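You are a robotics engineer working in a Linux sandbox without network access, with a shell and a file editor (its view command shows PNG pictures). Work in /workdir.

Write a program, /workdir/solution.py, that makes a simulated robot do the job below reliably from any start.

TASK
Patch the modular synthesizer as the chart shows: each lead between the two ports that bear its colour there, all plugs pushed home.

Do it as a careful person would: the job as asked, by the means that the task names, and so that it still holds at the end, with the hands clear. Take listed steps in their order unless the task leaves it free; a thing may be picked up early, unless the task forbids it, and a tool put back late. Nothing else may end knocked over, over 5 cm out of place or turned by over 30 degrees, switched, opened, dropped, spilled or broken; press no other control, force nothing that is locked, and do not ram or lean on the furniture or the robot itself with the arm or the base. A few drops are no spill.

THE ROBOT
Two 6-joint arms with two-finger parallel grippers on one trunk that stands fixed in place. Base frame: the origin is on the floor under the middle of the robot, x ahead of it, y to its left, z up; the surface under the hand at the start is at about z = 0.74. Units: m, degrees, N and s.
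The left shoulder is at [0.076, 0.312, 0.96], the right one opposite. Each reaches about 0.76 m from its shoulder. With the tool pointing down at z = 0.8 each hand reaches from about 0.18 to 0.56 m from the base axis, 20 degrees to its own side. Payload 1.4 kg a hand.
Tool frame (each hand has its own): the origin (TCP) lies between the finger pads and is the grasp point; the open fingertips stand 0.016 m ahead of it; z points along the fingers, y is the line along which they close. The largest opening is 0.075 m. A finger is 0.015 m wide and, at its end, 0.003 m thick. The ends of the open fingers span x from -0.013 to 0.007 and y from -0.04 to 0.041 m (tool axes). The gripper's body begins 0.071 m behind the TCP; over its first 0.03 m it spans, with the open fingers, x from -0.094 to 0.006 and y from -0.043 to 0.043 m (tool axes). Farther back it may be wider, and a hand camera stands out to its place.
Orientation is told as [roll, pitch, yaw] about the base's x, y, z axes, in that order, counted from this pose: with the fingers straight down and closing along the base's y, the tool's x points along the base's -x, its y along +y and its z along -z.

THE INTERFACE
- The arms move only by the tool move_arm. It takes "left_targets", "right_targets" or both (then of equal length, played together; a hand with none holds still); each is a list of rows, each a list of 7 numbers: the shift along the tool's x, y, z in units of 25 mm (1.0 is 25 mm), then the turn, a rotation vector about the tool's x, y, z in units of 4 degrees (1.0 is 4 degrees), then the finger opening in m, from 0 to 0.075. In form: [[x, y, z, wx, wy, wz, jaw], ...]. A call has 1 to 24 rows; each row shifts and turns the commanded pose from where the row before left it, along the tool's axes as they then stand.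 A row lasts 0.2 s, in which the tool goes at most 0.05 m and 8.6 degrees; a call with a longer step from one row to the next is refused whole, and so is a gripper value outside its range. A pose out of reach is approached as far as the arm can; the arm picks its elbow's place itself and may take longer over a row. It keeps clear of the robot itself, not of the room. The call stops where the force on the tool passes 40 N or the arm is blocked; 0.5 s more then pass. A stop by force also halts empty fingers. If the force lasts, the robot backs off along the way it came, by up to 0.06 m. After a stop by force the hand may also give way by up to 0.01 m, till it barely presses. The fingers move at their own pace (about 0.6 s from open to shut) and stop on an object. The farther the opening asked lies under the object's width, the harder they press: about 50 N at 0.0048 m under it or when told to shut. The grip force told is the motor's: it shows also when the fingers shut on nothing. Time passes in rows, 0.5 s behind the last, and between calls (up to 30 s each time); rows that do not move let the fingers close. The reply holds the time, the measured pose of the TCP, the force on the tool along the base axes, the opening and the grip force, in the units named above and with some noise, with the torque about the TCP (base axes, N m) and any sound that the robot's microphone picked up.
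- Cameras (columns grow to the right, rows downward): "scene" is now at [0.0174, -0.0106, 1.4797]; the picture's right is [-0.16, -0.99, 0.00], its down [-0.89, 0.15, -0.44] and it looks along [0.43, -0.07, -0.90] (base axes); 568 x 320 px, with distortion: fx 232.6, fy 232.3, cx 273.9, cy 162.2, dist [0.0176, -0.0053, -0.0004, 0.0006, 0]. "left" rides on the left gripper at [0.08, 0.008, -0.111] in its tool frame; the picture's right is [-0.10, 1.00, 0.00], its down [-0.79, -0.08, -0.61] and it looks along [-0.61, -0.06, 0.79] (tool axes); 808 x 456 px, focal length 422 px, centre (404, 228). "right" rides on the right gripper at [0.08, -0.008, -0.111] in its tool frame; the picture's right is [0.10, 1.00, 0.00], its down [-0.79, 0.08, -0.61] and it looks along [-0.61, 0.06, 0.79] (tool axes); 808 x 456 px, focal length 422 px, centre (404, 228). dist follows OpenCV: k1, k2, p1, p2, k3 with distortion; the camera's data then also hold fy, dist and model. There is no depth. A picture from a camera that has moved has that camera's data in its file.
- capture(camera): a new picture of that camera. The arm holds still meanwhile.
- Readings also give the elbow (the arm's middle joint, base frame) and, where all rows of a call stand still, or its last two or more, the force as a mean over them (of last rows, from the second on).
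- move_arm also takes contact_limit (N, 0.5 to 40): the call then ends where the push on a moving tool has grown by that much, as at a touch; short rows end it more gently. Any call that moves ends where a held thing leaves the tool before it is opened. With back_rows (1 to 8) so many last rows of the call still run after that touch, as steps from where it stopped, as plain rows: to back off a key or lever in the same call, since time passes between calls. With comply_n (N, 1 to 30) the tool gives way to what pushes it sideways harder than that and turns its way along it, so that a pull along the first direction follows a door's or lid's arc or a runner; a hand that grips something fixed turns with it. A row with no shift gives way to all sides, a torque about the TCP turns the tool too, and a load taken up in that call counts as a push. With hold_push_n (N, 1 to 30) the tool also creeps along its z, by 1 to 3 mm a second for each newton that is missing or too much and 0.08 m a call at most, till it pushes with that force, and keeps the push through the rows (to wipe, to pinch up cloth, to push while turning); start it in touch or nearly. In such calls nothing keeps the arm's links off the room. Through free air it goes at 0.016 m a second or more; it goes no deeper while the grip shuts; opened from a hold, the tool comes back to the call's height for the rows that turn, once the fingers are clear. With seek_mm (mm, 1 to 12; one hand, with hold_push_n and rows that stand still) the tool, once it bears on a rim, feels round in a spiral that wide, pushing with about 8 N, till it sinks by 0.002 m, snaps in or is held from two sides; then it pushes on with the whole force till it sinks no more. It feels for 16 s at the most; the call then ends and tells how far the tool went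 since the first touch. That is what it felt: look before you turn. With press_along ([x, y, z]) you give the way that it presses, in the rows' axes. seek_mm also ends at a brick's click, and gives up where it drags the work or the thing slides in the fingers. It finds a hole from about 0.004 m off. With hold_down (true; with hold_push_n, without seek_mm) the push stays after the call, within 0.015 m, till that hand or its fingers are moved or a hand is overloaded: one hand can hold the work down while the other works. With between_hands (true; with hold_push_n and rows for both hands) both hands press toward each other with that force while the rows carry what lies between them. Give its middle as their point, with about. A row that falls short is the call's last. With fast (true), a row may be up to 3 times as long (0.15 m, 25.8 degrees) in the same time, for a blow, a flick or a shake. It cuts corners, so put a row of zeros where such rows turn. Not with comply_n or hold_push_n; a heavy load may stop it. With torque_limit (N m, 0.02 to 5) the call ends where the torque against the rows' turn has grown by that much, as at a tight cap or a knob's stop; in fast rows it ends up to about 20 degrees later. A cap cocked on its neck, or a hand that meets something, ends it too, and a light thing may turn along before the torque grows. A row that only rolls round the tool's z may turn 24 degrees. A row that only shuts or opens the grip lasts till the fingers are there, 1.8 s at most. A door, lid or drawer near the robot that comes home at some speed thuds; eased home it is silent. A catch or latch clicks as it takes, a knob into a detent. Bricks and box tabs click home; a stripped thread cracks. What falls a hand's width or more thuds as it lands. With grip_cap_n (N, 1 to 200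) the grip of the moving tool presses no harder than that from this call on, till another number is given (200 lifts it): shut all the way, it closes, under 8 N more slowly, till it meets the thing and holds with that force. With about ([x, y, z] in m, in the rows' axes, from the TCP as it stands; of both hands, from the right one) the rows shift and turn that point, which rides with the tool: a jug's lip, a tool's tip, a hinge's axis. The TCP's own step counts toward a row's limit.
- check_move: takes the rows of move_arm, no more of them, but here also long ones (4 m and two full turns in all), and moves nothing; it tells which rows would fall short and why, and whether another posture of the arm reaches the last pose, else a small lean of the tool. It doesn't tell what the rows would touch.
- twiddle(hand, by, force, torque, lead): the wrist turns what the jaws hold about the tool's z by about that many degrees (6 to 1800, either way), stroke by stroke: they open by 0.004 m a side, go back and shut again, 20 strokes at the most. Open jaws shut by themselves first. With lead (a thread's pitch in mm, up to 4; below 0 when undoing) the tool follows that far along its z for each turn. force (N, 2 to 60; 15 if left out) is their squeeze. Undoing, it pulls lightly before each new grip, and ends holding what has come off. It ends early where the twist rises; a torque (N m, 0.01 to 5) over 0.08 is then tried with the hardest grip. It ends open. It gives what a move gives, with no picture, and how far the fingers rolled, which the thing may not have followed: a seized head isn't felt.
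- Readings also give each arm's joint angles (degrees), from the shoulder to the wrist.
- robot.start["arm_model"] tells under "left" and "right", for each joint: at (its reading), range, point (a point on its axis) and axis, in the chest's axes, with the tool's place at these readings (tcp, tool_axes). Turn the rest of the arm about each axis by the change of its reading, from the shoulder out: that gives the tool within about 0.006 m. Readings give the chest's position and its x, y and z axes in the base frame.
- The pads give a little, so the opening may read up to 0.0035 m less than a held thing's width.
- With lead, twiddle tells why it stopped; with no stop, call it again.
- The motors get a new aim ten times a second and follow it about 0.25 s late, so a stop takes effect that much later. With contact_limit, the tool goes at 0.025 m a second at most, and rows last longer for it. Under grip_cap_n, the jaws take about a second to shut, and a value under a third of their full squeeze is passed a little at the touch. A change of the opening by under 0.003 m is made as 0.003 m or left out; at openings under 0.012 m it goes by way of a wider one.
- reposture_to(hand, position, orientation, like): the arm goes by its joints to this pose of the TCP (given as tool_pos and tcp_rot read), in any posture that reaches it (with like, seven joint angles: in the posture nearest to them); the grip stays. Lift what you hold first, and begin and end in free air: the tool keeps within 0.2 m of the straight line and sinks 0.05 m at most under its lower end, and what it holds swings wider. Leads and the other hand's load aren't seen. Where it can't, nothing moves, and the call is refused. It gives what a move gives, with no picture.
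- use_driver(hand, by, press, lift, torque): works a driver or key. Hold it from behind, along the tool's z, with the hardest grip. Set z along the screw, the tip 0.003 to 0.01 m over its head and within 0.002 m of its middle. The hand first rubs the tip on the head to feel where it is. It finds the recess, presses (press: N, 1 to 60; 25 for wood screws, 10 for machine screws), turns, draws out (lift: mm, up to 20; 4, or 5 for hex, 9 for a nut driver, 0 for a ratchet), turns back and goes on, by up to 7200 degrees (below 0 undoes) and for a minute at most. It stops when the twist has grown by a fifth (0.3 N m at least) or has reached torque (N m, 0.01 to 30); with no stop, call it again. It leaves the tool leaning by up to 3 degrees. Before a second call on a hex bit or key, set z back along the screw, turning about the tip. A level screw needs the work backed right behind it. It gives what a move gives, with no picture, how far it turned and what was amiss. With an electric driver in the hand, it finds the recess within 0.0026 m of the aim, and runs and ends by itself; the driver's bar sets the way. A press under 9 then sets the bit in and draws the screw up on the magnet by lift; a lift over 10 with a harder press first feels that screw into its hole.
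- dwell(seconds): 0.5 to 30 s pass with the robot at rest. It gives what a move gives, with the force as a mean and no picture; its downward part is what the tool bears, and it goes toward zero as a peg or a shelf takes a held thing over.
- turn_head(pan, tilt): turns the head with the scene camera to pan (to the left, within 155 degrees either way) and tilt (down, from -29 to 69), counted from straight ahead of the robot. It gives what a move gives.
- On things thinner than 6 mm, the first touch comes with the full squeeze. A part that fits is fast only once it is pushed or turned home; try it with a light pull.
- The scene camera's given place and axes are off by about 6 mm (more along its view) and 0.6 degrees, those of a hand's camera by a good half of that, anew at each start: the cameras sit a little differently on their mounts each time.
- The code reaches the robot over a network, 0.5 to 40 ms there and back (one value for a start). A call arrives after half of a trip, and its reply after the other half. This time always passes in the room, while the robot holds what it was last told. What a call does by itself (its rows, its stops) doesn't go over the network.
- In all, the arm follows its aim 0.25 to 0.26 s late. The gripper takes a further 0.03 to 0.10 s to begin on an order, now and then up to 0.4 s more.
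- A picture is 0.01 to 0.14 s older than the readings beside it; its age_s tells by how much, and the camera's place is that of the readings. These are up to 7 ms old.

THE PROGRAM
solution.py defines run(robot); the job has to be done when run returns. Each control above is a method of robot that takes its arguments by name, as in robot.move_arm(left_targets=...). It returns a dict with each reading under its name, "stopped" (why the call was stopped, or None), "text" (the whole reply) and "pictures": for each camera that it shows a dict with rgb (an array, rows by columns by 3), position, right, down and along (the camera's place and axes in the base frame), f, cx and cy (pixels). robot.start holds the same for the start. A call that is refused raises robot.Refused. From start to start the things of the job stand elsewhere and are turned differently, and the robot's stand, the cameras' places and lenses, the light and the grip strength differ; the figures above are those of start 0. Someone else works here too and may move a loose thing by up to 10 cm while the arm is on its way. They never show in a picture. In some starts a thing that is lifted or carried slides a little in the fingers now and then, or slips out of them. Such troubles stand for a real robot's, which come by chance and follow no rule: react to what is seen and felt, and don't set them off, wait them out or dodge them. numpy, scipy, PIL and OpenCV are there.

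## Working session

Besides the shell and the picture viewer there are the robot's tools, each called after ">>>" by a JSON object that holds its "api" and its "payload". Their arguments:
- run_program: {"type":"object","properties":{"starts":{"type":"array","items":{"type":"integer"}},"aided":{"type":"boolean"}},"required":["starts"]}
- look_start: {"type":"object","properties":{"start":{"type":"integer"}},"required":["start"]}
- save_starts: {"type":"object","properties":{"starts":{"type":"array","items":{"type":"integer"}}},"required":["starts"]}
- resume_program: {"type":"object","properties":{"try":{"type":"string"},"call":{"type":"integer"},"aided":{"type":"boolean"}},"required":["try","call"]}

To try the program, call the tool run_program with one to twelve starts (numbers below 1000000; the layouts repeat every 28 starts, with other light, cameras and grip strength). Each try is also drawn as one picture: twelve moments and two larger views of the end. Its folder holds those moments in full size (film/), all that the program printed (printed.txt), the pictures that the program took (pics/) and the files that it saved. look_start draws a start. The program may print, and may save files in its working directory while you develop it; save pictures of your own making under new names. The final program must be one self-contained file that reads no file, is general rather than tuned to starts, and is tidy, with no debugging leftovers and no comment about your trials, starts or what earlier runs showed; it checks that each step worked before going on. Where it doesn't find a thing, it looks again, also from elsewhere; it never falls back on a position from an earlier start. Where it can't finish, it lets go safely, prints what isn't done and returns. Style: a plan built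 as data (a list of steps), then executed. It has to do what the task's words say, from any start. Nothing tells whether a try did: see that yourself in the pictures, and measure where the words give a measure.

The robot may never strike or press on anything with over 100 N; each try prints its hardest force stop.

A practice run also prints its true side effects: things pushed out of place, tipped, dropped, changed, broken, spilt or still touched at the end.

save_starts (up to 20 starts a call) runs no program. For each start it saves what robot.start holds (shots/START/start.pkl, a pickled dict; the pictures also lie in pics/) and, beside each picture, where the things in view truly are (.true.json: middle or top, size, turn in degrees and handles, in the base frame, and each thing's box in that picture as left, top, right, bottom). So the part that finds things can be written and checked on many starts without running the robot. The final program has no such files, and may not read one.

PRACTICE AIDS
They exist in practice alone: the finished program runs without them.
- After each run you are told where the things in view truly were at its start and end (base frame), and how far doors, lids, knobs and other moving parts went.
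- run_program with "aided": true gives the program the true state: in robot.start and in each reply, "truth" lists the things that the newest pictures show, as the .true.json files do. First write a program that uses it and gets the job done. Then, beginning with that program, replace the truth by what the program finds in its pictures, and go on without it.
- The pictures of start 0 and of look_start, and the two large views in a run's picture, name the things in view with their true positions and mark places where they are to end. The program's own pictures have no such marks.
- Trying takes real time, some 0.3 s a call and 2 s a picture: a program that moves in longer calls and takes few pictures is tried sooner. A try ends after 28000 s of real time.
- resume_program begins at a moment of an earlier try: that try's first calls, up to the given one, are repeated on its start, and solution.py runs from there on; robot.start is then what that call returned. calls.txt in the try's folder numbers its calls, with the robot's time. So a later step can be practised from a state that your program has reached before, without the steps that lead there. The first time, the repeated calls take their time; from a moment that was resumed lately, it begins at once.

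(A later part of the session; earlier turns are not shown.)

```bash
cd /workdir && sed -n 1,560p solution.py
```

```text
"""Patches a modular synthesizer as its chart shows.

The arms are first gauged against the synthesizer's panel, and the chart is read. Then, lead by lead: one hand picks up
a plug, the other takes the plug that hangs free, both plugs are turned in the fingers against the case's back wall,
and each is pushed into its port till it snaps. At last the plugs are looked at, and what is amiss is done again.
"""
from collections import Counter, namedtuple
from contextlib import suppress
from functools import partial
from itertools import product

import numpy as np
import cv2
from scipy.interpolate import interp1d
from scipy.optimize import least_squares
from scipy.spatial.transform import Rotation

cv2.setNumThreads(1)

HANDS = ('left', 'right')
UP = np.array([0.0, 0.0, 1.0])


# ---------------------------------------------------------------- geometry

def unit(v):
    return v / np.sqrt(np.einsum('...i,...i', v, v) + 1e-20)[..., None]


def turn(rotvec):
    return cv2.Rodrigues(np.asarray(rotvec, float))[0]


def rotvec(R):
    return Rotation.from_matrix(R).as_rotvec()


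def frame(R=None, p=(0, 0, 0)):
    T = np.eye(4)
    T[:3, :3] = np.eye(3) if R is None else R
    T[:3, 3] = p
    return T


def inverse(T):
    return frame(T[:3, :3].T, -T[:3, :3].T @ T[:3, 3])


def apply(T, points):
    return np.asarray(points, float) @ T[:3, :3].T + T[:3, 3]


def nudge(x):
    """The small motion given by a shift and a rotation vector."""
    return frame(turn(x[3:6]), x[:3])


def gap(A, B):
    """Distance (m) and angle (degrees) between two poses."""
    return (np.linalg.norm(A[:3, 3] - B[:3, 3]),
            np.degrees(np.linalg.norm(rotvec(A[:3, :3].T @ B[:3, :3]))))


def tool_axes(roll, pitch, yaw):
    angles = Rotation.from_euler('xyz', [roll, pitch, yaw], degrees=True)
    return angles.as_matrix() @ np.diag([-1.0, 1.0, -1.0])


def tool_pose(reply, hand):
    return frame(tool_axes(*reply[hand + '_tcp_rot']), reply[hand + '_tool_pos'])


class View:
    """A picture with its camera; pose is the best estimate of where the camera truly was."""

    def __init__(self, picture):
        self.rgb = np.ascontiguousarray(picture['rgb'])
        self.gray = cv2.cvtColor(self.rgb, cv2.COLOR_RGB2GRAY).astype(np.float32)
        axes = np.array([picture['right'], picture['down'], picture['along']]).T
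        self.told = frame(Rotation.from_matrix(axes).as_matrix(), picture['position'])
        self.pose = self.told.copy()
        self.f = np.array([picture['f'], picture.get('fy', picture['f'])], float)
        self.c = np.array([picture['cx'], picture['cy']], float) - 0.5
        self.dist = np.array(picture['dist'], float) if 'dist' in picture else None
        self.size = np.array(self.gray.shape[::-1])
        self.cast, self.maps = np.array([0.03, 0.08], np.float32), {}
        self.free = self.frame_mask()       # 0 where something hides what is looked for

    def frame_mask(self):
        return np.pad(np.ones(self.size[::-1] - 4, np.float32), 2)

    def pixels(self, local):
        """Pixels of points given in the camera's frame."""
        xy = local[..., :2] / np.maximum(local[..., 2:], 1e-3)
        if self.dist is not None:
            k1, k2, p1, p2, k3 = self.dist
            xy = np.clip(xy, -2, 2)
            x, y = xy[..., 0], xy[..., 1]
            r2 = x * x + y * y
            k = 1 + r2 * (k1 + r2 * (k2 + r2 * k3))
            xy = np.stack([x * k + 2 * p1 * x * y + p2 * (r2 + 2 * x * x),
                           y * k + p1 * (r2 + 2 * y * y) + 2 * p2 * x * y], -1)
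        return xy * self.f + self.c

    def project(self, points):
        return self.pixels(apply(inverse(self.pose), points))

    def inside(self, uv, margin=0):
        return np.all((uv >= margin) & (uv <= self.size - 1 - margin), -1)

    def rays(self, uv):
        xy = (np.asarray(uv, float) - self.c) / self.f
        return np.concatenate([xy, np.ones_like(xy[..., :1])], -1) @ self.pose[:3, :3].T

    def on_level(self, uv, z):
        rays = self.rays(uv)
        return self.pose[:3, 3] + rays * (z - self.pose[2, 3]) / rays[..., 2:]


def sample(image, uv):
    """Bilinear values of an image at pixel places of any shape."""
    flat = np.asarray(uv, np.float32).reshape(-1, 2)
    n = len(flat)
    grid = np.zeros((-(-n // 1024) * 1024, 2), np.float32)
    grid[:n] = flat
    out = cv2.remap(image, grid.reshape(-1, 1024, 2), None, cv2.INTER_LINEAR, borderMode=cv2.BORDER_REPLICATE)
    return out.reshape((-1,) + image.shape[2:])[:n].reshape(np.shape(uv)[:-1] + image.shape[2:])


class Sheet:
    """A raster on a plane: rows run along the plane's x, columns along its y."""

    def __init__(self, x0, x1, y0, y1, pitch):
        self.origin, self.pitch = np.array([x0, y0]), pitch
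        x, y = np.meshgrid(np.arange(x0, x1, pitch), np.arange(y0, y1, pitch), indexing='ij')
        self.points = np.stack([x, y, 0 * x], -1).astype(np.float32)

    def index(self, xy):
        return np.round((np.asarray(xy)[..., :2] - self.origin) / self.pitch).astype(int)

    def place(self, index):
        return self.origin + np.asarray(index) * self.pitch

    def draw(self, view, image, plane_in_camera):
        """The image as it falls on the plane, and where it does."""
        local = apply(plane_in_camera, self.points)
        uv = view.pixels(local).astype(np.float32)
        seen = view.inside(uv) & (local[..., 2] > 0.02)
        return cv2.remap(image, uv, None, cv2.INTER_LINEAR, borderMode=cv2.BORDER_REPLICATE), seen


# ---------------------------------------------------------------- the synthesizer's panel
# Panel frame: the origin is in the middle of the front row of ports, x to the back, y to the left.

TABLE_Z = 0.74
PANEL_Z = TABLE_Z + 0.048
PORT_PITCH, ROW_PITCH = 0.0304, 0.036
PORTS = {(row, col): np.array([row * ROW_PITCH, (4.5 - col) * PORT_PITCH, 0.0])
         for row in range(2) for col in range(10)}
MODULE_TINTS = np.array([(215, 208, 190), (235, 208, 110), (190, 208, 208), (200, 215, 155), (235, 190, 160)])


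def panel_sketch(points):
    """The rough look of the synthesizer from above, at points of the panel frame."""
    x, y = points[..., 0], points[..., 1]
    rgb = np.empty(x.shape + (3,), np.float32)
    rgb[:] = (70, 55, 45)
    face = (x > -0.024) & (x < 0.104) & (abs(y) < 5 * PORT_PITCH)
    rgb[face] = MODULE_TINTS[np.clip((2.5 - y / (2 * PORT_PITCH)).astype(int), 0, 4)][face]
    across = y % PORT_PITCH - PORT_PITCH / 2
    for row, radius in ((0, 0.0057), (ROW_PITCH, 0.0057), (0.075, 0.009)):
        rgb[face & (np.hypot(x - row, across) < radius)] = 55
    return rgb


def opponent(rgb):
    """Log brightness and two colour differences, which a colour cast only shifts."""
    r, g, b = np.moveaxis(np.log(rgb.astype(np.float32) + 12), -1, 0)
    return np.stack([(r + g + b) / 3, 3 * (r - g), 1.5 * (g - b)], -1)


def find_panel_roughly(view):
    """The best match of the sketch in a picture: (score, panel pose)."""
    sheet = Sheet(0.10, 0.65, -0.42, 0.42, 0.003)
    rgb, _ = sheet.draw(view, view.rgb, inverse(view.pose) @ frame(p=(0, 0, PANEL_Z)))
    look = cv2.GaussianBlur(opponent(rgb), (0, 0), 1.0)
    stamp = Sheet(-0.029, 0.109, -0.162, 0.162, sheet.pitch)
    sketch = cv2.GaussianBlur(opponent(panel_sketch(stamp.points)), (0, 0), 1.0)
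    best = (-1.0, None)
    for yaw in np.radians(np.arange(-45, 46, 3)):
        spin = frame(turn(UP * yaw), (0.37, 0, 0)) @ frame(p=(-0.37, 0, 0))
        cells = (apply(spin, sheet.points)[..., :2] - sheet.origin) / sheet.pitch
        turned = cv2.remap(look, cells[..., ::-1].astype(np.float32), None, cv2.INTER_LINEAR,
                           borderMode=cv2.BORDER_REPLICATE)
        _, score, _, (col, row) = cv2.minMaxLoc(cv2.matchTemplate(turned, sketch, cv2.TM_CCOEFF_NORMED))
        if score > best[0]:
            best = (score, spin @ frame(p=(*(sheet.place((row, col)) - stamp.origin), PANEL_Z)))
    return best


def tints_agree(view, in_camera):
    """Whether the modules' tints bear out this pose of the panel. By their print alone they can be mixed up."""
    sheet = Sheet(-0.02, 0.10, -0.15, 0.15, 0.003)
    rgb, seen = sheet.draw(view, view.rgb, in_camera)
    face = seen & (rgb.max(2) > 0.6 * np.percentile(rgb.max(2)[seen], 80))

    def misfit(modules):
        off = (opponent(rgb) - opponent(panel_sketch(sheet.points + (0, 2 * PORT_PITCH * modules, 0))))[face, 1:]
        return np.minimum(np.linalg.norm(off - np.median(off, 0), axis=1), 0.5).mean()

    return misfit(0) < min(map(misfit, (-2, -1, 1, 2))) + 0.03


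def peak(scores):
    """The highest score of a map and its place to a fraction of a cell; no score on the map's rim."""
    _, top, _, (col, row) = cv2.minMaxLoc(scores)
    if not (0 < row < scores.shape[0] - 1 and 0 < col < scores.shape[1] - 1):
        return 0.0, np.zeros(2)
    lines = scores[row - 1:row + 2, col], scores[row, col - 1:col + 2]
    return top, np.array([row, col]) + [(a - c) / min(2 * (a - 2 * b + c), -1e-6) for a, b, c in lines]


def fit_plane_pose(view, guess, points, uv, trust):
    """The plane's pose in the camera from its points and their pixels, and which of them agree."""
    def misses(x, keep=slice(None)):
        return view.pixels(apply(guess @ nudge(x), points[keep])) - uv[keep]

    def solve(keep):
        return least_squares(lambda x: np.r_[misses(x, keep).ravel(), x[:3] * 30, x[3:] * trust], np.zeros(6),
                             loss='soft_l1', f_scale=0.4, x_scale=[0.01] * 3 + [0.05] * 3).x

    keep = np.linalg.norm(misses(solve(slice(None))), axis=1) < 2.0
    if keep.sum() >= 4:
        x = solve(keep)
        return guess @ nudge(x), np.linalg.norm(misses(x), axis=1) < 1.2
    return guess, keep


class Panel:
    """Follows the panel in the hand cameras' pictures, by its ports and by the print learnt from a clear view."""

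    def __init__(self):
        self.sheet = Sheet(-0.055, 0.130, -0.185, 0.185, 0.0005)
        ring = np.min([np.hypot(*np.moveaxis(self.sheet.points[..., :2] - p[:2], -1, 0)) for p in PORTS.values()], 0)
        self.face = cv2.GaussianBlur(np.where(ring < 0.0057, 60, 200).astype(np.float32), (0, 0), 1.2)
        self.marks = [(p[:2], (0.008, 0.008)) for p in PORTS.values()]
        self.learnt = False

    def learn(self, view, in_camera):
        self.face = self.sheet.draw(view, view.gray, in_camera)[0]
        self.marks += [(p[:2] - (0.0125, 0), (0.005, 0.013)) for p in PORTS.values()]
        self.marks += [(np.array([0.095, p[1]]), (0.005, 0.012)) for p in PORTS.values() if p[0] == 0]
        self.marks += [(np.array([-0.022, k * 2 * PORT_PITCH + PORT_PITCH]), (0.005, 0.011)) for k in range(-2, 2)]
        self.learnt = True

    def match(self, view, in_camera, reach):
        """Marks found within reach of where they are expected: their places and their shifts on the plane."""
        gray, seen = self.sheet.draw(view, view.gray, in_camera)
        margin = int(reach / self.sheet.pitch)
        places, shifts = [], []
        for centre, half in self.marks:
            (r0, c0), (r1, c1) = self.sheet.index(centre - half), self.sheet.index(centre + half) + 1
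            if not seen[r0:r1, c0:c1].all():
                continue
            window = gray[r0 - margin:r1 + margin, c0 - margin:c1 + margin]
            score, at = peak(cv2.matchTemplate(window, self.face[r0:r1, c0:c1], cv2.TM_CCOEFF_NORMED))
            if score > (0.7 if self.learnt else 0.55):
                places.append([*centre, 0])
                shifts.append([*((at - margin) * self.sheet.pitch), 0])
        return np.array(places).reshape(-1, 3), np.array(shifts).reshape(-1, 3)

    def locate(self, view, guess, trusted):
        """The panel's pose in the camera and the marks that bear it out; or None. A trusted guess tilts right."""
        pose = guess
        for reach in (0.014, 0.006, 0.003):
            places, shifts = self.match(view, pose, reach)
            if len(places) < 7:
                return None
            apart = np.linalg.norm(shifts[:, None] - shifts[None], axis=2)
            alike = apart < 0.002 + 0.08 * np.linalg.norm(places[:, None] - places[None], axis=2)
            keep = alike.mean(1) > 0.6 * alike.mean(1).max()
            places, uv = places[keep], view.pixels(apply(pose, places + shifts))[keep]
            pose, agree = fit_plane_pose(view, guess if trusted else pose, places, uv, 40 if trusted else 6)
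            if agree.sum() < 7:
                return None
        printed = ~np.isin(places[agree, 0], (0, ROW_PITCH))
        return (pose, places[agree]) if (printed.sum() >= 3 or not self.learnt) and tints_agree(view, pose) else None


# ---------------------------------------------------------------- the arms' true geometry

FINGER_TIP = np.array([0.006, 0.0013, 0.016])      # the corner that the camera sees, beyond half the opening
LINK_MASSES = (1.0, 1.0, 0.45, 0.4, 0.9)
SAG_PER_NM = np.radians([0, 0.05, 0.05, 0.3, 0.6, 0])


class Linkage:
    """One arm's joints. The true angles differ from the read ones by offsets and by sag."""

    def __init__(self, start, hand):
        model = start['arm_model'][hand]
        chest = frame(np.array(start['chest axes']).T, start['chest position'])
        self.used = [i for i, axis in enumerate(model['axis']) if np.linalg.norm(axis) > 0.5]
        self.rest = np.radians(model['at'])[self.used]
        self.limits = np.radians(model['range'])[self.used]
        self.pivots = apply(chest, np.array(model['point'])[self.used])
        self.axes = np.array([unit(chest[:3, :3] @ model['axis'][i]) for i in self.used])
        axes = Rotation.from_matrix(np.array(model['tool_axes']).T).as_matrix()
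        self.tool = chest @ frame(axes, model['tcp'])
        self.camera = inverse(tool_pose(start, hand)) @ View(start['pictures'][hand]).told
        self.offsets, self.mount, self.base = np.zeros((3, 6))

    def seat(self):
        """How the whole arm truly stands off its told place."""
        return frame(p=self.pivots[0]) @ nudge(self.base) @ frame(p=-self.pivots[0])

    def chain(self, q, seat=np.eye(4)):
        R, t, pivots, axes = seat[:3, :3], seat[:3, 3], [], []
        for pivot, axis, angle in zip(self.pivots, self.axes, q - self.rest):
            pivots.append(R @ pivot + t)
            axes.append(R @ axis)
            R = R @ turn(axis * angle)
            t = pivots[-1] - R @ pivot
        return frame(R, t) @ self.tool, np.array(pivots), np.array(axes)

    def sag(self, q):
        tool, pivots, axes = self.chain(q)
        centres = np.array([(pivots[1] + pivots[2]) / 2, (pivots[2] + pivots[3]) / 2, pivots[3], pivots[4],
                            apply(tool, (-0.04, 0, -0.1))])
        weights = np.outer(LINK_MASSES, -9.8 * UP)
        borne = np.array([2, 3, 3, 4, 6])[None] > np.arange(6)[:, None]
        moments = np.cross(centres[None] - pivots[:, None], weights[None]) * borne[..., None]
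        return SAG_PER_NM * np.einsum('jmk,jk->j', moments, axes)

    def solve(self, pose, q):
        """Joint angles near q for a tool pose, whether or not they are in range; None if there are none."""
        for _ in range(40):
            tool, pivots, axes = self.chain(q)
            error = np.r_[pose[:3, 3] - tool[:3, 3], 0.2 * rotvec(pose[:3, :3] @ tool[:3, :3].T)]
            if np.abs(error).max() < 2e-5:
                return q
            J = np.vstack([np.cross(axes, tool[:3, 3] - pivots).T, 0.2 * axes.T])
            step = np.linalg.solve(J.T @ J + 1e-6 * np.eye(6), J.T @ error)
            q = np.clip(q + step * min(1, 0.5 / np.abs(step).max()), self.limits[:, 0] - 0.5, self.limits[:, 1] + 0.5)
        return None

    def angles_for(self, true_pose, q):
        """The angles that are read when the tool truly has this pose."""
        pose = inverse(self.seat()) @ true_pose
        for seed in (q, *(np.r_[q[:5], roll] for roll in (0, -1.5, 1.5))):
            found = self.solve(pose, seed)
            if found is not None:
                return found - self.offsets - self.sag(found)
        return None

    def true_pose(self, q):
        return self.chain(q + self.offsets + self.sag(q), self.seat())[0]

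    def camera_in_tool(self):
        return self.camera @ nudge(self.mount)

    def slack(self, q):
        """Degrees left to the nearest joint limit."""
        if q is None:
            return -90.0
        return np.degrees(np.minimum(q - self.limits[:, 0], self.limits[:, 1] - q).min())


def find_finger_tips(views, camera, opening):
    """The pixels of both open fingertips, from pictures of one hand with different backgrounds."""
    lightest = np.max([v.rgb.max(2) / np.percentile(v.gray, 80) for v in views], 0).astype(np.float32)
    tips = []
    for side in (-1, 1):
        corner = (FINGER_TIP + (0, opening / 2, 0)) * (1, side, 1)
        expected = views[0].pixels(apply(inverse(camera), corner))
        grid = np.stack(np.meshgrid(np.arange(-32, 32, 0.25), np.arange(-30, 55, 0.25)), -1) + expected
        patch = sample(lightest, grid)
        dark = (patch < (np.percentile(patch[-60:], 15) + np.percentile(patch[:60], 30)) / 2).astype(np.uint8)
        _, labels = cv2.connectedComponents(dark)
        finger = labels == np.bincount(labels[-1], weights=dark[-1]).argmax()
        top = np.flatnonzero(finger.sum(1) >= 8)[0]
        cap = np.flatnonzero(finger[top + 10])
        if top < 4 or not 8 < len(cap) < 60:
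            return None
        tips.append((corner, np.array([grid[0, cap, 0].mean(), grid[top, 0, 1]])))
    return tips


def twist_columns(points, pivots, axes):
    """How points move per radian about each axis: shape (points, 3, axes)."""
    return np.cross(axes[None], points[:, None] - pivots[None]).transpose(0, 2, 1)


def motion_columns(points, pose):
    """How points move with a small shift and turn along the axes of a pose: shape (points, 3, 6)."""
    shifts = np.broadcast_to(pose[:3, :3], (len(points), 3, 3))
    return np.concatenate([shifts, twist_columns(points, np.tile(pose[:3, 3], (3, 1)), pose[:3, :3].T)], 2)


class Calibration:
    """Fits the arms' joint offsets, seats and camera mounts, and the panel's pose, to all sightings of the panel."""
    ARM_SPREAD = np.r_[np.radians([0.4, 0.4, 0.4, 3, 3, 3]), [0.003] * 3, np.radians([0.3] * 3),
                       [0.002] * 3, np.radians([0.6] * 3)]
    PANEL_SPREAD = np.r_[0.008, 0.008, 0.0005, np.radians([0.1, 0.1, 2])]

    def __init__(self, linkages):
        self.linkages = linkages
        self.sightings, self.tips = [], {hand: [] for hand in HANDS}
        self.rough, self.x = [], np.zeros(36)

    def place_panel(self, pose):
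        """The panel stands at a new place, about here."""
        yaw = np.arctan2(pose[1, 0], pose[0, 0])
        self.rough.append(frame(turn(UP * yaw), (*pose[:2, 3], PANEL_Z)))
        self.x = np.r_[self.x, np.zeros(6)]

    def panel(self, k=-1):
        return self.rough[k] @ nudge(self.x[36:].reshape(-1, 6)[k])

    def add(self, hand, q, in_camera, places):
        values, vectors = np.linalg.eigh(np.cov(places[:, :2].T))
        spokes = np.c_[(vectors * np.sqrt(2 * np.abs(values))).T, [0, 0]]
        points = places.mean(0) + np.vstack([spokes, -spokes])
        self.sightings.append((hand, q + self.linkages[hand].sag(q), len(self.rough) - 1,
                               points, apply(in_camera, points)))

    def equations(self):
        """Weighted linear equations (A, b) for a correction of all unknowns."""
        for hand, q, k, points, seen in self.sightings:
            link, first = self.linkages[hand], 18 * HANDS.index(hand)
            tool, pivots, axes = link.chain(q + link.offsets, link.seat())
            camera = tool @ link.camera_in_tool()
            seen, due = apply(camera, seen), apply(self.panel(k), points)
            A = np.zeros((len(points), 3, len(self.x)))
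            A[..., first:first + 18] = np.concatenate([twist_columns(seen, pivots, axes), motion_columns(seen, camera),
                                                       motion_columns(seen, frame(p=link.pivots[0]))], 2)
            A[..., 36 + 6 * k:42 + 6 * k] = -motion_columns(due, self.panel(k))
            scale = np.hypot(0.001, np.std(due - seen))
            yield A.reshape(-1, len(self.x)) / scale, (due - seen).ravel() / scale
        for hand, tips in self.tips.items():
            camera, first = self.linkages[hand].camera_in_tool(), 18 * HANDS.index(hand) + 6
            for corner, ray in tips:
                local = apply(inverse(camera), corner)
                across = np.c_[np.eye(2), -ray] / 0.0002
                A = np.zeros((2, len(self.x)))
                A[:, first:first + 6] = across @ motion_columns(local[None], frame())[0]
                yield A, across @ local

    def fit(self, rounds=3):
        weights = 1 / np.r_[self.ARM_SPREAD, self.ARM_SPREAD, np.tile(self.PANEL_SPREAD, len(self.rough))]
        for _ in range(rounds):
            As, bs = zip((np.diag(weights), -self.x * weights), *self.equations())
            A = np.vstack(As)
            self.x = self.x + np.linalg.solve(A.T @ A, A.T @ np.concatenate(bs))
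            for hand, own in zip(HANDS, self.x[:36].reshape(2, 3, 6)):
                link = self.linkages[hand]
                link.offsets, link.mount, link.base = own


# ---------------------------------------------------------------- plugs in pictures
# A plug is a pair (nose, way): the middle of the barrel's front face and the unit vector toward the pin's tip.
# A pair of arrays of them is a batch of guesses.

PIN, BARREL, RADIUS, PIN_RADIUS = 0.0138, 0.0252, 0.0053, 0.00175

# Hues are (log red/green, log green/blue) beside neutral grey, in full light and in shade.
LEAD_HUES = {'red': ((0.75, 0.02), (1.40, 0.30)), 'orange': ((0.47, 0.62), (0.70, 1.40)),
             'yellow': ((0.13, 0.88), (0.28, 1.50)), 'green': ((-0.45, 0.44), (-0.65, 0.85)),
             'blue': ((-0.29, -0.35), (-0.60, -0.50)), 'purple': ((0.27, -0.46), (0.50, -0.50)),
             'white': ((-0.01, 0.01), (0.09, 0.16))}
OTHER_HUES = {'wood': ((0.21, 0.38), (0.31, 0.56)), 'cheek': ((0.33, 0.20), (0.42, 0.26)),
              'oscillator': ((0.10, 0.47), (0.13, 0.62)), 'filter': ((-0.11, -0.05), (-0.14, -0.04)),
              'envelope': ((-0.07, 0.17), (-0.09, 0.26)), 'amplifier': ((0.16, 0.10), (0.24, 0.16)),
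              'cloth': ((-0.50, 0.05), (-0.80, 0.10))}
GLARE = {'white': 0.0045, 'yellow': 0.0017, 'green': 0.001}     # light plugs look larger, and so this much nearer (m)


def middle(plug):
    return plug[0] - plug[1] * BARREL / 2


def tip_of(plug):
    return plug[0] + plug[1] * PIN


def carried(T, plug):
    return apply(T, plug[0]), plug[1] @ T[:3, :3].T


def hues(rgb):
    logs = np.log(np.asarray(rgb, np.float32) + 4)
    return logs[..., :2] - logs[..., 1:]


def likeness(view, colour):
    """How much each pixel looks like a lead of this colour, from 0 to 1."""
    if colour not in view.maps:
        rgb = cv2.GaussianBlur(view.rgb.astype(np.float32), (0, 0), 0.7)
        unburnt = np.clip((255 - rgb.min(2, keepdims=True)) / 45, 0, 1)     # burnt-out white has no cast
        hue = hues(rgb) - view.cast * unburnt

        def distance(ends):
            lit, span = np.float32(ends[0]), np.float32(np.subtract(*ends[::-1]))
            a, b = hue[..., 0] - lit[0], hue[..., 1] - lit[1]
            share = np.clip((a * span[0] + b * span[1]) / (span @ span), 0, 1)
            return cv2.magnitude(a - share * span[0], b - share * span[1])

        others = {**LEAD_HUES, **OTHER_HUES}
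        near = distance(others.pop(colour))
        rival = np.min([distance(ends) for ends in others.values()], 0)
        like = np.clip(0.5 + 1.5 * (rival - near) / (rival + near + 0.06), 0, 1)
        view.maps[colour] = like * np.clip((rgb.max(2) - 20) / 20, 0, 1)
    return view.maps[colour]


def edge_field(view):
    """For each pixel, how clear an edge is there, as a vector at twice the angle of its normal."""
    if 'edges' not in view.maps:
        rgb = cv2.GaussianBlur(view.rgb.astype(np.float32), (0, 0), 0.7)
        gx, gy = (cv2.Scharr(rgb, -1, *order) / 32 for order in ((1, 0), (0, 1)))
        xx, yy, xy = (gx * gx).mean(2), (gy * gy).mean(2), (gx * gy).mean(2)
        size = np.sqrt(xx + yy) + 1e-3
        grain = 0.025 * (cv2.GaussianBlur(view.gray, (0, 0), 4) + 30)
        usual = 1.2 * cv2.GaussianBlur(size, (0, 0), 3) + grain + size / 2
        view.maps['edges'] = np.dstack([xx - yy, 2 * xy]) / (size * usual)[..., None]
    return view.maps['edges']


def colour_cast(view, panel):
    """The camera's colour cast, from the tints of the panel's modules."""
    offs = []
    for k, name in ((2, 'filter'), (3, 'envelope'), (4, 'amplifier')):
        spots = [(x, (4 - 2 * k) * PORT_PITCH + y, 0)
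                 for x in (0.011, 0.014, 0.05, 0.054) for y in (-0.025, -0.004, 0.004, 0.025)]
        offs.append(np.median(hues(sample(view.rgb, view.project(apply(panel, spots)))), 0) - OTHER_HUES[name][0])
    return np.median(offs, 0).astype(np.float32)


def outline_table():
    """Points round a plug's outline: places, tangents, weights, and whether they border its coloured body. The axes
    are: along the plug, across the line of sight, to the rim's foremost point, to its nearest, and forward as seen."""
    along, across, foremost, nearest, forward = np.eye(5)
    rows = []

    def arc(centre, radius, toward, angles, weight, on_body):
        for a in np.radians(np.r_[angles, np.negative(angles)]):
            rows.append((centre * along + radius * (np.sin(a) * across + np.cos(a) * toward),
                         np.cos(a) * across - np.sin(a) * toward, weight, on_body))

    for side in (1, -1):
        rows += [(-s * along + side * RADIUS * across, -side * along, 0.7, 1) for s in np.arange(0.002, BARREL, 0.0032)]
        rows += [(-(BARREL + s) * along + side * (0.0042 - 0.12 * s) * across, -side * along - 0.12 * across, 0.7, 1)
                 for s in (0.003, 0.006, 0.009)]
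        rows += [(s * along + side * PIN_RADIUS * across, -side * along, 0.9, 0)
                 for s in (0.0055, 0.0075, 0.0095, 0.0115)]
    arc(0, RADIUS, foremost, (27, 38, 50), 1.3, 1)
    arc(-BARREL, RADIUS, foremost, (122,), 1.5, 1)
    arc(-BARREL, RADIUS, nearest, (12, 35), 1.0, 0)
    arc(PIN - PIN_RADIUS, PIN_RADIUS, forward, (15, 50), 1.2, 0)
    return (np.float32(column) for column in zip(*rows))
```

```bash
cd /workdir && sed -n 561,1130p solution.py
```

```text
PLACES, TANGENTS, WEIGHTS, ON_BODY = outline_table()


def outlines(view, guesses):
    """The outlines of guessed plugs in a hand's picture: pixels, outward normals, and pixels per metre."""
    nose, way = (np.float32(part) for part in carried(inverse(view.pose), guesses))
    sight = unit(nose)
    facing = (way * sight).sum(1, keepdims=True)
    nearest = unit(facing * way - sight)
    axes = np.stack([way, unit(np.cross(way, sight)), np.where(facing < 0, -nearest, nearest), nearest,
                     unit(way - facing * sight)], 1)
    points, tangents = nose[:, None] + PLACES @ axes, TANGENTS @ axes
    depths = np.maximum(points[..., 2:], 0.02)
    xy = points[..., :2] / depths
    normals = unit((tangents[..., :2] - xy * tangents[..., 2:])[..., ::-1] * np.float32([-1, 1]))
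    return xy * np.float32(view.f) + np.float32(view.c), normals, np.float32(view.f[0]) / depths


def agreement(view, colour, guesses):
    """How the picture bears out guessed plugs: the sums of (edges, their weights, colour, its weights)."""
    uv, normals, scale = outlines(view, guesses)
    free = sample(view.free, uv) * WEIGHTS
    field, like = sample(edge_field(view), uv), likeness(view, colour)
    nx, ny = normals[..., 0], normals[..., 1]
    edges = field[..., 0] * (nx * nx - ny * ny) + field[..., 1] * 2 * nx * ny
    tint = sample(like, uv - normals * (scale * 0.0008 + 2.5)) - 0.6 * sample(like, uv + normals * (scale * 0.0008 + 1))
    return np.array([(edges * free).sum(1), free.sum(1), (tint * free) @ ON_BODY, free @ ON_BODY])


def plug_scores(views, colour, guesses):
    """How well guessed plugs agree with the pictures, up to about 1."""
    edges, edge_weights, tint, tint_weights = sum(agreement(view, colour, guesses) for view in views)
    return 0.65 * edges / (edge_weights + 4) + 0.45 * tint / (tint_weights + 4)


def plug_score(view, colour, plug):
    return plug_scores([view], colour, (plug[0][None], plug[1][None]))[0]


def scatter(plug, shifts, tilts, count, seed=0):
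    """Guesses round a plug, the first being the plug itself. The rows of shifts and tilts are standard deviations."""
    draws = np.random.default_rng(seed).normal(size=(2, count, 3))
    draws[:, 0] = 0
    ways = unit(plug[1] + draws[1] @ tilts)
    return middle(plug) + draws[0] @ shifts + ways * BARREL / 2, ways


def pick(guesses, k):
    return guesses[0][k], guesses[1][k]


def climb(merit, plug, shifts, tilts, rounds=7, count=150):
    """Improves a plug by ever closer guesses round it: (merit, plug)."""
    for k in range(rounds):
        guesses = scatter(plug, shifts * 0.72 ** k, tilts * 0.72 ** k, count, k)
        merits = merit(guesses)
        plug = pick(guesses, merits.argmax())
    return merits.max(), plug


def front_runners(merits, guesses, count, apart):
    """The best guesses whose ends lie apart from each other."""
    ends, merits = np.c_[tip_of(guesses), guesses[0] - guesses[1] * BARREL], merits.copy()
    for _ in range(count):
        k = merits.argmax()
        yield pick(guesses, k)
        merits[np.linalg.norm(ends - ends[k], axis=1) < apart] = -np.inf


def best_of(results):
    return max(results, key=lambda result: result[0])


def sight_axes(view, plug):
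    """Unit vectors across the plug as the camera sees it, along it, and away from the camera."""
    away = unit(middle(plug) - view.pose[:3, 3])
    across = unit(np.cross(plug[1], away))
    return np.array([across, np.cross(away, across), away])


def spot_plugs(view, colour, level):
    """Likely plugs of a colour, taken to lie at about the height level(point): a list of (score, plug), best first."""
    if colour == 'white':
        pale = view.rgb.min(2)
        paler_than_ground = np.clip(4.0 * pale / (cv2.medianBlur(pale, 121) + 5.0) - 4.3, 0, 1)
        view.maps[colour] = likeness(view, colour) * np.float32(paler_than_ground)
    thickness = cv2.distanceTransform(np.uint8(likeness(view, colour) > 0.5), cv2.DIST_L2, 5)
    headings, shifts = np.mgrid[0:2 * np.pi:np.pi / 36, 0.004:0.0221:0.0015].reshape(2, -1)
    ways = np.c_[np.cos(headings), np.sin(headings), 0 * headings]
    found = []
    for _ in range(40):
        _, depth, _, uv = cv2.minMaxLoc(thickness)
        if depth < 2.5:
            break
        cv2.circle(thickness, uv, int(max(depth * 1.5, 3)), 0, -1)
        point = view.on_level(uv, level(view.on_level(uv, PANEL_Z)))
        distance = apply(inverse(view.pose), point)[2]
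        if distance < 0.05 or not 0.5 < depth * distance / (view.f[0] * RADIUS) < 1.7:
            continue

        def merit(guesses):
            off_level = ((middle(guesses)[:, 2] - point[2]) / 0.004) ** 2 + (guesses[1][:, 2] / 0.1) ** 2
            return plug_scores([view], colour, guesses) - 0.01 * off_level

        guesses = point + shifts[:, None] * ways, ways
        merits = merit(guesses)
        if merits.max() > 0.28:
            plug = pick(guesses, merits.argmax())
            slides = sight_axes(view, plug) * [[0.0006], [0.0012], [0.002]]
            found.append(climb(merit, plug, slides, np.diag([0.05, 0.05, 0.02])))
    distinct = []
    for score, plug in sorted(found, key=lambda item: -item[0]):
        if all(np.linalg.norm(middle(plug) - middle(other)) > 0.016 for _, other in distinct):
            distinct.append((score - 0.04 * (colour == 'white'), plug))     # much else is white, too
    return distinct


def find_hanging(view, colour, expected, spread, lean):
    """The best hanging plug within about a spread (m) and a lean of an expected one: (score, plug). Its size tells
    how far off it is. A lean along the line of sight counts only where it fits clearly better."""
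    centre, across = middle(expected), sight_axes(view, (expected[0], -UP))[0]
    way = unit(across * (across @ expected[1]) + UP * expected[1][2])

    def merit(guesses):
        doubts = np.c_[(middle(guesses) - centre) / spread, (guesses[1] - way) / lean]
        return plug_scores([view], colour, guesses) - 0.02 * np.linalg.norm(doubts, axis=1)

    start = centre + way * BARREL / 2, way
    axes = sight_axes(view, start)
    guesses = scatter(start, axes * spread * [[1.2], [0.7], [0.7]], axes * [[lean], [0], [0]], int(1e6 * spread))

    def refine(worth, plug, tip=0.0):
        axes = sight_axes(view, plug)
        tipped = unit(plug[1] + tip * axes[2])
        return climb(worth, (middle(plug) + tipped * BARREL / 2, tipped),
                     axes * [[0.001], [0.0015], [0.008]], axes * [[0.05], [0], [0.1]], 9)

    score, plug = best_of(refine(merit, plug) for plug in front_runners(merit(guesses), guesses, 8, 0.005))
    clearer, tipped = best_of(refine(partial(plug_scores, [view], colour), plug, tip) for tip in (-0.8, 0.5, 1.0))
    gain = clearer - plug_score(view, colour, plug)
    farther = GLARE.get(colour, 0.0)
    if gain > 0.045:
        score, plug = score + gain, tipped
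        farther -= 0.008 * max(plug[1] @ sight_axes(view, plug)[2], 0)      # seen from behind, it seems too far off
    return score, (plug[0] + sight_axes(view, plug)[2] * farther, plug[1])


def find_standing(view, colour, spot):
    """The best plug that stands in the port at a spot: (score, how far it is from home)."""
    heights = np.arange(-0.001, 0.0105, 0.0005)
    scores = plug_scores([view], colour, (spot + np.outer(heights, UP), np.tile(-UP, (len(heights), 1))))
    scores -= 12 * np.abs(heights)
    return scores.max(), heights[scores.argmax()]


def cord_across(view, colours, spot):
    """The way in which to brush a cord of these colours off the port at a spot; None if none lies there."""
    offsets = Sheet(-0.009, 0.009, -0.009, 0.009, 0.0005).points.reshape(-1, 3)
    offsets = offsets[np.linalg.norm(offsets, axis=1) < 0.009]
    uv = view.project(spot + offsets + UP * 0.002)
    covered = [offsets[sample(likeness(view, colour) * view.free, uv) > 0.7, :2] for colour in colours]
    cord = max(covered, key=len, default=[])
    if len(cord) < 80:
        return None
    across = np.linalg.eigh(np.cov(cord.T))[1][:, 0]
    return np.r_[across * np.copysign(1, across @ cord.mean(0)), 0]


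def mask_fingers(view, hands, point):
    """Notes where the hands (tool pose, opening) hide from the camera what lies as far off as the point."""
    grid = np.stack(np.meshgrid(*(np.arange(0, n, 2) for n in view.size)), -1) + 0.5
    near = np.linalg.norm(grid - view.project(point), axis=2) < 130
    eye = view.pose[:3, 3]
    points = eye + view.rays(grid[near]) * apply(inverse(view.pose), point)[2]
    hidden = np.zeros(near.shape, bool)
    for tool, opening in hands:
        start, local = apply(inverse(tool), eye), apply(inverse(tool), points)
        x, y, z = np.float32(local[:, None] + np.linspace(0, 0.9, 40)[:, None] ** 2 * (start - local)[:, None]).T
        back, out = 0.017 - z, np.abs(y) - opening / 2
        finger = (back > 0) & (back < 0.09) & (x < 0.008) & (x > -0.008 - 0.55 * back) & (out > -0.001)
        body = (back > 0.08) & (back < 0.2) & (x < 0.012) & (x > -0.095) & (out < 0.045)
        hidden[near] |= (finger & (out < 0.005 + 0.33 * back) | body).any(0)
    view.free = view.frame_mask() * cv2.resize(np.float32(~hidden), tuple(view.size))


# ---------------------------------------------------------------- plugs in the fingers
# A hold is a plug in the tool frame. Its slant is the angle from the fingers' direction toward the hand's camera.

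PAD = np.array([-0.004, 0.0, 0.012])            # the middle of the pads' contact with a plug picked off a surface
DEEP_PAD = np.array([-0.0034, 0.0, 0.0098])     # the same for a plug taken in the air
GRIP_BEHIND = 0.017                             # how far behind its nose a plug is taken in the air
PICK_SLANT, TAKE_SLANT, SEAT_SLANT = 57.0, 63.0, 16.0
TURNABLE = (-5.0, 74.0)                         # slants from which a plug can be turned at the case's wall


def hold_at(slant, ahead=0.015, pad=PAD):
    way = np.array([np.sin(np.radians(slant)), 0, np.cos(np.radians(slant))])
    return pad + way * ahead, way


def caught_at(slant):
    return hold_at(slant, GRIP_BEHIND, DEEP_PAD)


def slant_of(hold):
    return np.degrees(np.arctan2(hold[1][0], hold[1][2]))


def grip_of(hold):
    """How far the nose stands ahead of the pads' middle, and how far the plug's axis passes outside of it."""
    offset = hold[0] - PAD
    return offset @ hold[1], offset @ (-hold[1][2], 0, hold[1][0])


def firmly_held(hold, slants, leeway=0.0):
    ahead, outside = grip_of(hold)
    return (slants[0] <= slant_of(hold) <= slants[1]
            and abs(ahead - 0.0165) < 0.0065 + leeway and abs(outside + 0.002) < 0.0085 + leeway)


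def swivelled(hold, slant):
    """The hold after the plug has turned between the pads to this slant."""
    ahead = grip_of(hold)[0]
    return hold_at(slant, ahead, hold[0] - hold[1] * ahead)


def fit_hold(views, colour, tool, hold, spread):
    """The hold that the views show: (score, hold). It is sought within spreads (m along the plug, m across it,
    degrees) of an expected one."""
    axes = np.array([hold[1], (0, 1, 0), np.cross(hold[1], (0, 1, 0))])
    slides, swings = np.array([spread[0], 0.0007, spread[1]]), np.array([1, 0.015, np.radians(spread[2])])

    def merit(holds):
        doubts = np.c_[(middle(holds) - middle(hold) * (1, 0, 1)) @ axes.T / slides,
                       (holds[1] - hold[1] * (1, 0, 1)) @ axes.T / swings]
        return plug_scores(views, colour, carried(tool, holds)) - 0.03 * np.linalg.norm(doubts, axis=1)

    guesses = scatter(hold, axes * (slides * (1.3, 0.4, 1.3))[:, None], axes * (swings * (0, 0, 1.3))[:, None], 6000)
    return best_of(climb(merit, start, np.diag([0.0007, 0.0004, 0.0007]), np.diag([0.04, 0.01, 0.04]))
                   for start in front_runners(merit(guesses), guesses, 5, 0.003))


def track_hold(own, other, colour, tool, hold, spread):
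    """The hold as the views of the hand itself and of the other hand show it, or None if the plug is not seen. A
    change beyond the spread counts only where both views bear it out."""
    def fit(views, widths):
        found = fit_hold(views, colour, tool, hold, widths)[1]
        scores = [plug_score(view, colour, carried(tool, found)) for view in (own, other)]
        return found, scores

    near, scores = fit([own, other], spread)
    if min(scores) < 0.48:
        far, far_scores = fit([own, other], (0.007, 0.004, 22))
        if min(far_scores) > max(0.38, min(scores) + 0.05) and far_scores[0] > scores[0] - 0.03:
            return far
    if scores[1] < 0.3:
        near, scores = fit([own], spread)
    least = 0.25 if colour == 'white' else 0.36     # a white plug in shade hardly stands out
    return near if scores[0] > least or scores[1] > 0.42 or min(scores) > 0.33 else None


def gripping(plug, hold, heading):
    """The tool pose that has the plug in this hold, with the fingers pointing as nearly along heading as can be."""
    def axes(way, toward):
        side = unit(np.cross(way, toward))
        return np.c_[way, side, np.cross(way, side)]

    R = axes(plug[1], heading) @ axes(hold[1], (-hold[1][2], 0, hold[1][0])).T
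    return frame(R, plug[0] - R @ hold[0])


def catching(plug, heading, short=0.0):
    """The tool pose that takes a hanging plug, or stands short of it. The hand stays upright, so that the cord passes
    between the fingers; the pads right a plug that leans."""
    nose = plug[0] - GRIP_BEHIND * (plug[1] + UP) - short * heading
    return gripping((nose, -UP), caught_at(TAKE_SLANT), heading)


def picking(plug, hold):
    """The tool pose that picks up a lying plug in this hold."""
    return gripping((plug[0], unit(plug[1] * (1, 1, 0))), hold, -UP * np.sign(hold[1][0]))


# ---------------------------------------------------------------- the chart
# Chart frame: like the panel's, of which the chart's diagram is an enlargement; the card leans back.

CHART_SCALE, CHART_LEAN, CHART_FOOT = 1.25, np.radians(60), 0.146
CARD = np.array([(-0.135, -0.205, -0.03), (0.162, 0.205, 0.0)])
DOT_HUES = {'red': (0.98, 0.08), 'orange': (0.53, 0.82), 'yellow': (0.13, 1.05), 'green': (-0.53, 0.45),
            'blue': (-0.42, -0.45), 'purple': (0.27, -0.54)}


def chart_pose(x, y, yaw):
    axes = turn(UP * yaw) @ turn((0, -CHART_LEAN, 0))
    return frame(axes, np.array([x, y, TABLE_Z]) + axes[:, 0] * CHART_FOOT)


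def chart_sketch(points):
    """The rough look of the chart's diagram, whatever its leads are."""
    x, y = points[..., 0] / CHART_SCALE, points[..., 1] / CHART_SCALE
    rgb = np.empty(x.shape + (3,), np.float32)
    rgb[:] = (220, 212, 190)
    inset = np.minimum(0.065 - abs(x - 0.040), 5 * PORT_PITCH - abs(y))
    rgb[inset > 0] = MODULE_TINTS[np.clip((2.5 - y / (2 * PORT_PITCH)).astype(int), 0, 4)][inset > 0]
    rgb[abs(inset) < 0.0012] = 60
    return rgb


def find_chart(view):
    """The best match of the chart's sketch in a picture: (score, chart pose)."""
    sheet, stamp = Sheet(-0.11, 0.22, -0.42, 0.42, 0.003), Sheet(-0.039, 0.141, -0.201, 0.201, 0.003)
    sketch = cv2.GaussianBlur(opponent(chart_sketch(stamp.points)), (0, 0), 1.0) * np.float32([0.5, 1, 1])
    colours = opponent(cv2.GaussianBlur(view.rgb, (0, 0), 1.5)) * np.float32([0.5, 1, 1])

    def match(x, yaw):
        pose = chart_pose(x, 0, yaw)
        look = sheet.draw(view, colours, inverse(view.pose) @ pose)[0]
        _, score, _, (col, row) = cv2.minMaxLoc(cv2.matchTemplate(look, sketch, cv2.TM_CCOEFF_NORMED))
        return score, x, yaw, pose @ frame(p=(*(sheet.place((row, col)) - stamp.origin), 0))

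    best = (-1.0, 0.54, 0.0, None)
    for spans in ((0.12, 0.45), (0.04, 0.15), (0.012, 0.05)):
        best = max((match(best[1] + a * spans[0], best[2] + b * spans[1])
                    for a in np.linspace(-1, 1, 5) for b in np.linspace(-1, 1, 5)), key=lambda m: m[0])
    return best[0], best[3]


def stood_on_table(chart, eye):
    """The chart moved along the line of sight till its foot is on the table."""
    sight = chart[:3, 3] - eye
    return frame(p=sight * (chart_pose(0, 0, 0)[2, 3] - chart[2, 3]) / min(sight[2], -0.1)) @ chart


def behind_chart(chart, eye, point):
    """Whether the card stands between an eye and a point."""
    eye, point = apply(inverse(chart), [eye, point])
    crossing = eye + (point - eye) * eye[2] / (eye[2] - point[2])
    return point[2] < 0.01 and np.all((crossing[:2] > CARD[0, :2] - 0.02) & (crossing[:2] < CARD[1, :2] + 0.02))


def read_dots(view, chart):
    """The chart's leads as {colour: two ports}, or None unless each colour marks just two."""
    sheet = Sheet(-0.03, 0.075, -0.2, 0.2, 0.001)
    rgb, seen = sheet.draw(view, view.rgb, inverse(view.pose) @ chart)
    look = opponent(rgb)
    disc = cv2.getStructuringElement(cv2.MORPH_ELLIPSE, (13, 13)).astype(np.float32)
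    rim = cv2.getStructuringElement(cv2.MORPH_ELLIPSE, (21, 21)).astype(np.float32)
    rim -= np.pad(cv2.getStructuringElement(cv2.MORPH_ELLIPSE, (17, 17)), 2)
    inner, outer = (cv2.filter2D(look, -1, shape / shape.sum()) for shape in (disc, rim))
    standing_out = np.linalg.norm(inner - outer, axis=2)
    places = np.array(list(PORTS.values()))[:, :2] * CHART_SCALE
    shifts, skews = np.mgrid[-8:9, -8:9].reshape(2, -1).T * sheet.pitch, np.mgrid[-4:5, -4:5].reshape(2, -1).T * 0.008
    cells = sheet.index(places + shifts[:, None, None] + skews[:, None] * places[:, 1:]).reshape(-1, len(PORTS), 2)
    fits = np.sqrt(standing_out[cells[..., 0], cells[..., 1]]).sum(1)
    leads = {}
    for port, (row, col) in zip(PORTS, cells[fits.argmax()]):
        if not seen[row, col]:
            return None
        dot = rgb[row - 6:row + 7, col - 6:col + 7][disc > 0]
        light = dot.max(1) / np.percentile(rgb[row - 12:row + 13, col - 12:col + 13].max(2), 70)
        hue = hues(dot) - view.cast
        tinted = np.linalg.norm(hue, axis=1) > 0.3
        nearest = np.linalg.norm(hue[:, None] - list(DOT_HUES.values()), axis=2).argmin(1)
        votes = {name: (tinted & (nearest == k)).sum() for k, name in enumerate(DOT_HUES)}
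        votes.update({'white': (~tinted & (light > 0.8)).sum(), 'black': (~tinted & (light < 0.45)).sum()})
        colour = max(votes, key=votes.get)
        if colour != 'black':
            leads.setdefault(colour, []).append(port)
    if leads and all(len(ports) == 2 for ports in leads.values()):
        return {colour: tuple(sorted(leads[colour], key=lambda port: port[::-1]))
                for colour in LEAD_HUES if colour in leads}
    return None


# ---------------------------------------------------------------- moving and looking

OPEN = 0.075
SWING_ROWS = 5      # one swing of a hanging lead; a move that starts and ends over as many rows leaves it calm
# Ways from one pose to another: how far the hand first rises, and from how high it comes down.
DETOURS = ((0, 0), (0.06, 0), (0, 0.06), (0.06, 0.06), (0.12, 0.06), (0.06, 0.12), (0.12, 0.12), (0.2, 0.2))
# Balls (x, y, z, radius) that cover a hand behind its fingertips, in its tool frame.
HAND_BALLS = np.array([(-0.008, 0, -0.018, 0.020), (-0.022, 0, -0.048, 0.034), (-0.044, 0, -0.088, 0.056),
                       (-0.044, 0, -0.135, 0.045), (-0.055, 0, -0.185, 0.050), (0.086, 0, -0.120, 0.032),
                       (0.030, 0, -0.135, 0.022)])
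BALL_RADII = np.r_[HAND_BALLS[:, 3], [0.048] * 9]
ARM_GUARD = 0.012       # the robot keeps its arms this much farther apart than the balls tell
BASE_PLATE = np.array([(-0.3, -0.5, 0.78), (0.155, 0.5, 0.86)])
HEAD_POST = np.array([(-0.1, -0.04, 0.78), (0.06, 0.04, 1.5)])
CASE = np.array([(-0.030, -0.165, -0.048), (0.109, 0.165, 0.0)])
PATCH_FIELD = np.array([(-0.006, -0.143, 0.0), (0.082, 0.143, 0.036)])


class Trouble(Exception):
    """A step did not work."""


def heard(reply, sound):
    return any(line.startswith('heard') and sound in line for line in reply['text'].splitlines())


def lifted(pose, height):
    return frame(p=UP * height) @ pose


def compass(degrees):
    return np.array([np.cos(np.radians(degrees)), np.sin(np.radians(degrees)), 0])


def box_distance(box, points):
    beyond = np.maximum(box[0] - points, points - box[1])
    return np.linalg.norm(np.maximum(beyond, 0), axis=-1) + np.minimum(beyond.max(-1), 0)


def balls(tool, pivots, axes):
    """The centres of the balls that cover a hand and its arm."""
    motor = pivots[4] + 0.012 * axes[4] * np.sign(axes[4] @ (pivots[4] - pivots[5]))
    return np.vstack([apply(tool, HAND_BALLS[:, :3]), motor, np.linspace(pivots[3], pivots[2], 5),
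                      np.linspace(pivots[2], pivots[1], 4)[1:]])


class Hand:
    """One arm, moved and read in true poses."""

    def __init__(self, rig, name):
        self.rig, self.name = rig, name
        self.side = 1 if name == 'left' else -1
        self.link = Linkage(rig.robot.start, name)
        self.commanded = self.told
        self.jaw = min(self.width, OPEN)
        self.held = None            # the plug in the fingers, in the tool frame
        self.cast = np.array([0.03, 0.08], np.float32)
        self.calibrated = False

    @property
    def other(self):
        return self.rig.hands[self.name == 'left']

    @property
    def told(self):
        return tool_pose(self.rig.reply, self.name)

    @property
    def q(self):
        rounded = np.radians(self.rig.reply[self.name + '_joint angles'])[self.link.used]
        q = self.link.solve(self.told, rounded)
        return rounded if q is None else q

    @property
    def pose(self):
        return self.link.true_pose(self.q)

    @property
    def width(self):
        return self.rig.reply[self.name + '_gripper_width']

    def angles(self, pose, spare=1.0):
        """The joint angles for a pose, or None if they come within spare degrees of a limit."""
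        q = self.link.angles_for(pose, self.q)
        return q if self.link.slack(q) >= spare else None

    def in_reach(self, pose, about=np.zeros(3)):
        """The pose, tipped forward about a point of the tool frame as far as the arm needs to get there."""
        for tilt in np.radians(np.arange(0, 33, 4)):
            tipped = pose @ frame(turn((0, -tilt, 0)), about) @ frame(p=-about)
            if self.angles(tipped, 6.0) is not None:
                return tipped
        return pose

    def rows(self, poses):
        """The rows of move_arm that lead the commanded pose through these poses, as they are read."""
        steps = [inverse(a) @ b for a, b in zip([self.commanded] + poses, poses)]
        return [[float(v) for v in (*step[:3, 3] / 0.025, *np.degrees(rotvec(step[:3, :3])) / 4, self.jaw)]
                for step in steps]

    def send(self, rows, **options):
        return self.rig.call('move_arm', **{self.name + '_targets': rows}, **options)

    def resync(self):
        self.commanded = self.told

    def go(self, *poses, **options):
        return self.rig.move({self: poses}, **options)

    def shift(self, by, step=0.01, **options):
        """Shifts the commanded pose in a straight line. Tells whether it got there without a stop."""
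        n = int(np.linalg.norm(by) / step) + 1
        poses = [frame(p=np.asarray(by) * (k + 1) / n) @ self.commanded for k in range(n)]
        return self.rig.play({self: poses}, **options)

    def settle(self, pose, tries=3):
        """Goes to a pose near by and works the rest of the error out against the joints' friction."""
        if np.any(np.greater(gap(pose, self.pose), (0.015, 2.0))):
            self.go(pose, step=0.015)
        for _ in range(tries):
            now, commanded = self.pose, self.commanded
            if np.all(np.less(gap(pose, now), (0.001, 0.7))):
                break
            axes = pose[:3, :3] @ now[:3, :3].T @ commanded[:3, :3]
            self.rig.play({self: [frame(axes, (commanded + pose - now)[:3, 3])]})

    def grip(self, jaw, **options):
        self.jaw = jaw
        self.send([[0, 0, 0, 0, 0, 0, jaw]], **options)

    def look(self):
        view = self.rig.picture(self.name)
        view.pose, view.cast = self.pose @ self.link.camera_in_tool(), self.cast
        return view

    def aimed_at(self, point, distance, bearing, dip):
        """The tool pose whose camera sees the point, from a bearing and down by dip (degrees), clear of the fingers."""
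        axes, aim = tool_axes(0, dip - 64, bearing), self.link.camera[:3, 3] + distance * np.array([-0.44, 0, 0.90])
        return self.in_reach(frame(axes, point - axes @ aim), aim)


class Rig:
    """The robot, with what it has learnt about itself and about the room."""

    def __init__(self, robot):
        self.robot, self.reply = robot, robot.start
        self.hands = [Hand(self, name) for name in HANDS]
        self.calibration = Calibration({hand.name: hand.link for hand in self.hands})
        self.panel = Panel()
        self.chart = chart_pose(0.50, 0.0, 0.0)
        self.moved = True
        self.pops = 0       # heard and not accounted for; a plug pops as it leaves its port

    def call(self, control, **arguments):
        try:
            self.reply = getattr(self.robot, control)(**arguments)
        except self.robot.Refused as refusal:
            raise Trouble(f'a call was refused: {refusal}')
        self.pops += heard(self.reply, 'pop')
        self.moved = control != 'dwell'
        return self.reply

    def picture(self, camera):
        """A picture taken at rest."""
        if self.moved:
            self.call('dwell', seconds=0.5)
        return View(self.robot.capture(camera=camera)['pictures'][camera])

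    def clearance(self, angles, alone=False):
        """The least room (m) round the arms that have these joint angles; an arm left out stays where it is."""
        true, told = {}, {}
        for hand in self.hands:
            link, q = hand.link, angles[hand] if hand in angles else hand.q
            true[hand], told[hand] = balls(*link.chain(q + link.offsets, link.seat())), balls(*link.chain(q))
        rooms = [(np.linalg.norm(a[:, None] - b[None], axis=2) - BALL_RADII[:, None] - BALL_RADII).min() - ARM_GUARD
                 for a, b in (true.values(), told.values()) if not alone]
        for hand in angles:
            centres = true[hand]
            distances = [centres[:, 2] - TABLE_Z, box_distance(CARD, apply(inverse(self.chart), centres)) - 0.01]
            distances += [box_distance(box, c) for box in (BASE_PLATE, HEAD_POST) for c in (centres, told[hand])]
            if self.calibration.rough:
                local = apply(inverse(self.calibration.panel()), centres)
                distances += [box_distance(CASE, local), box_distance(PATCH_FIELD, local) + (np.arange(len(local)) < 2)]
            margins = np.min(distances, 0) - BALL_RADII
            rooms.append(margins[:-2].min())
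        return min(rooms)

    def choose(self, options, room=0.008, spare=6.0, alone=False, index=False):
        """The first of the options {hand: pose} that is in reach and clear, else the clearest."""
        best = (-0.008, None)
        for k, option in enumerate(options):
            angles = {hand: hand.angles(pose, spare) for hand, pose in option.items()}
            if all(q is not None for q in angles.values()):
                clearance = self.clearance(angles, alone)
```

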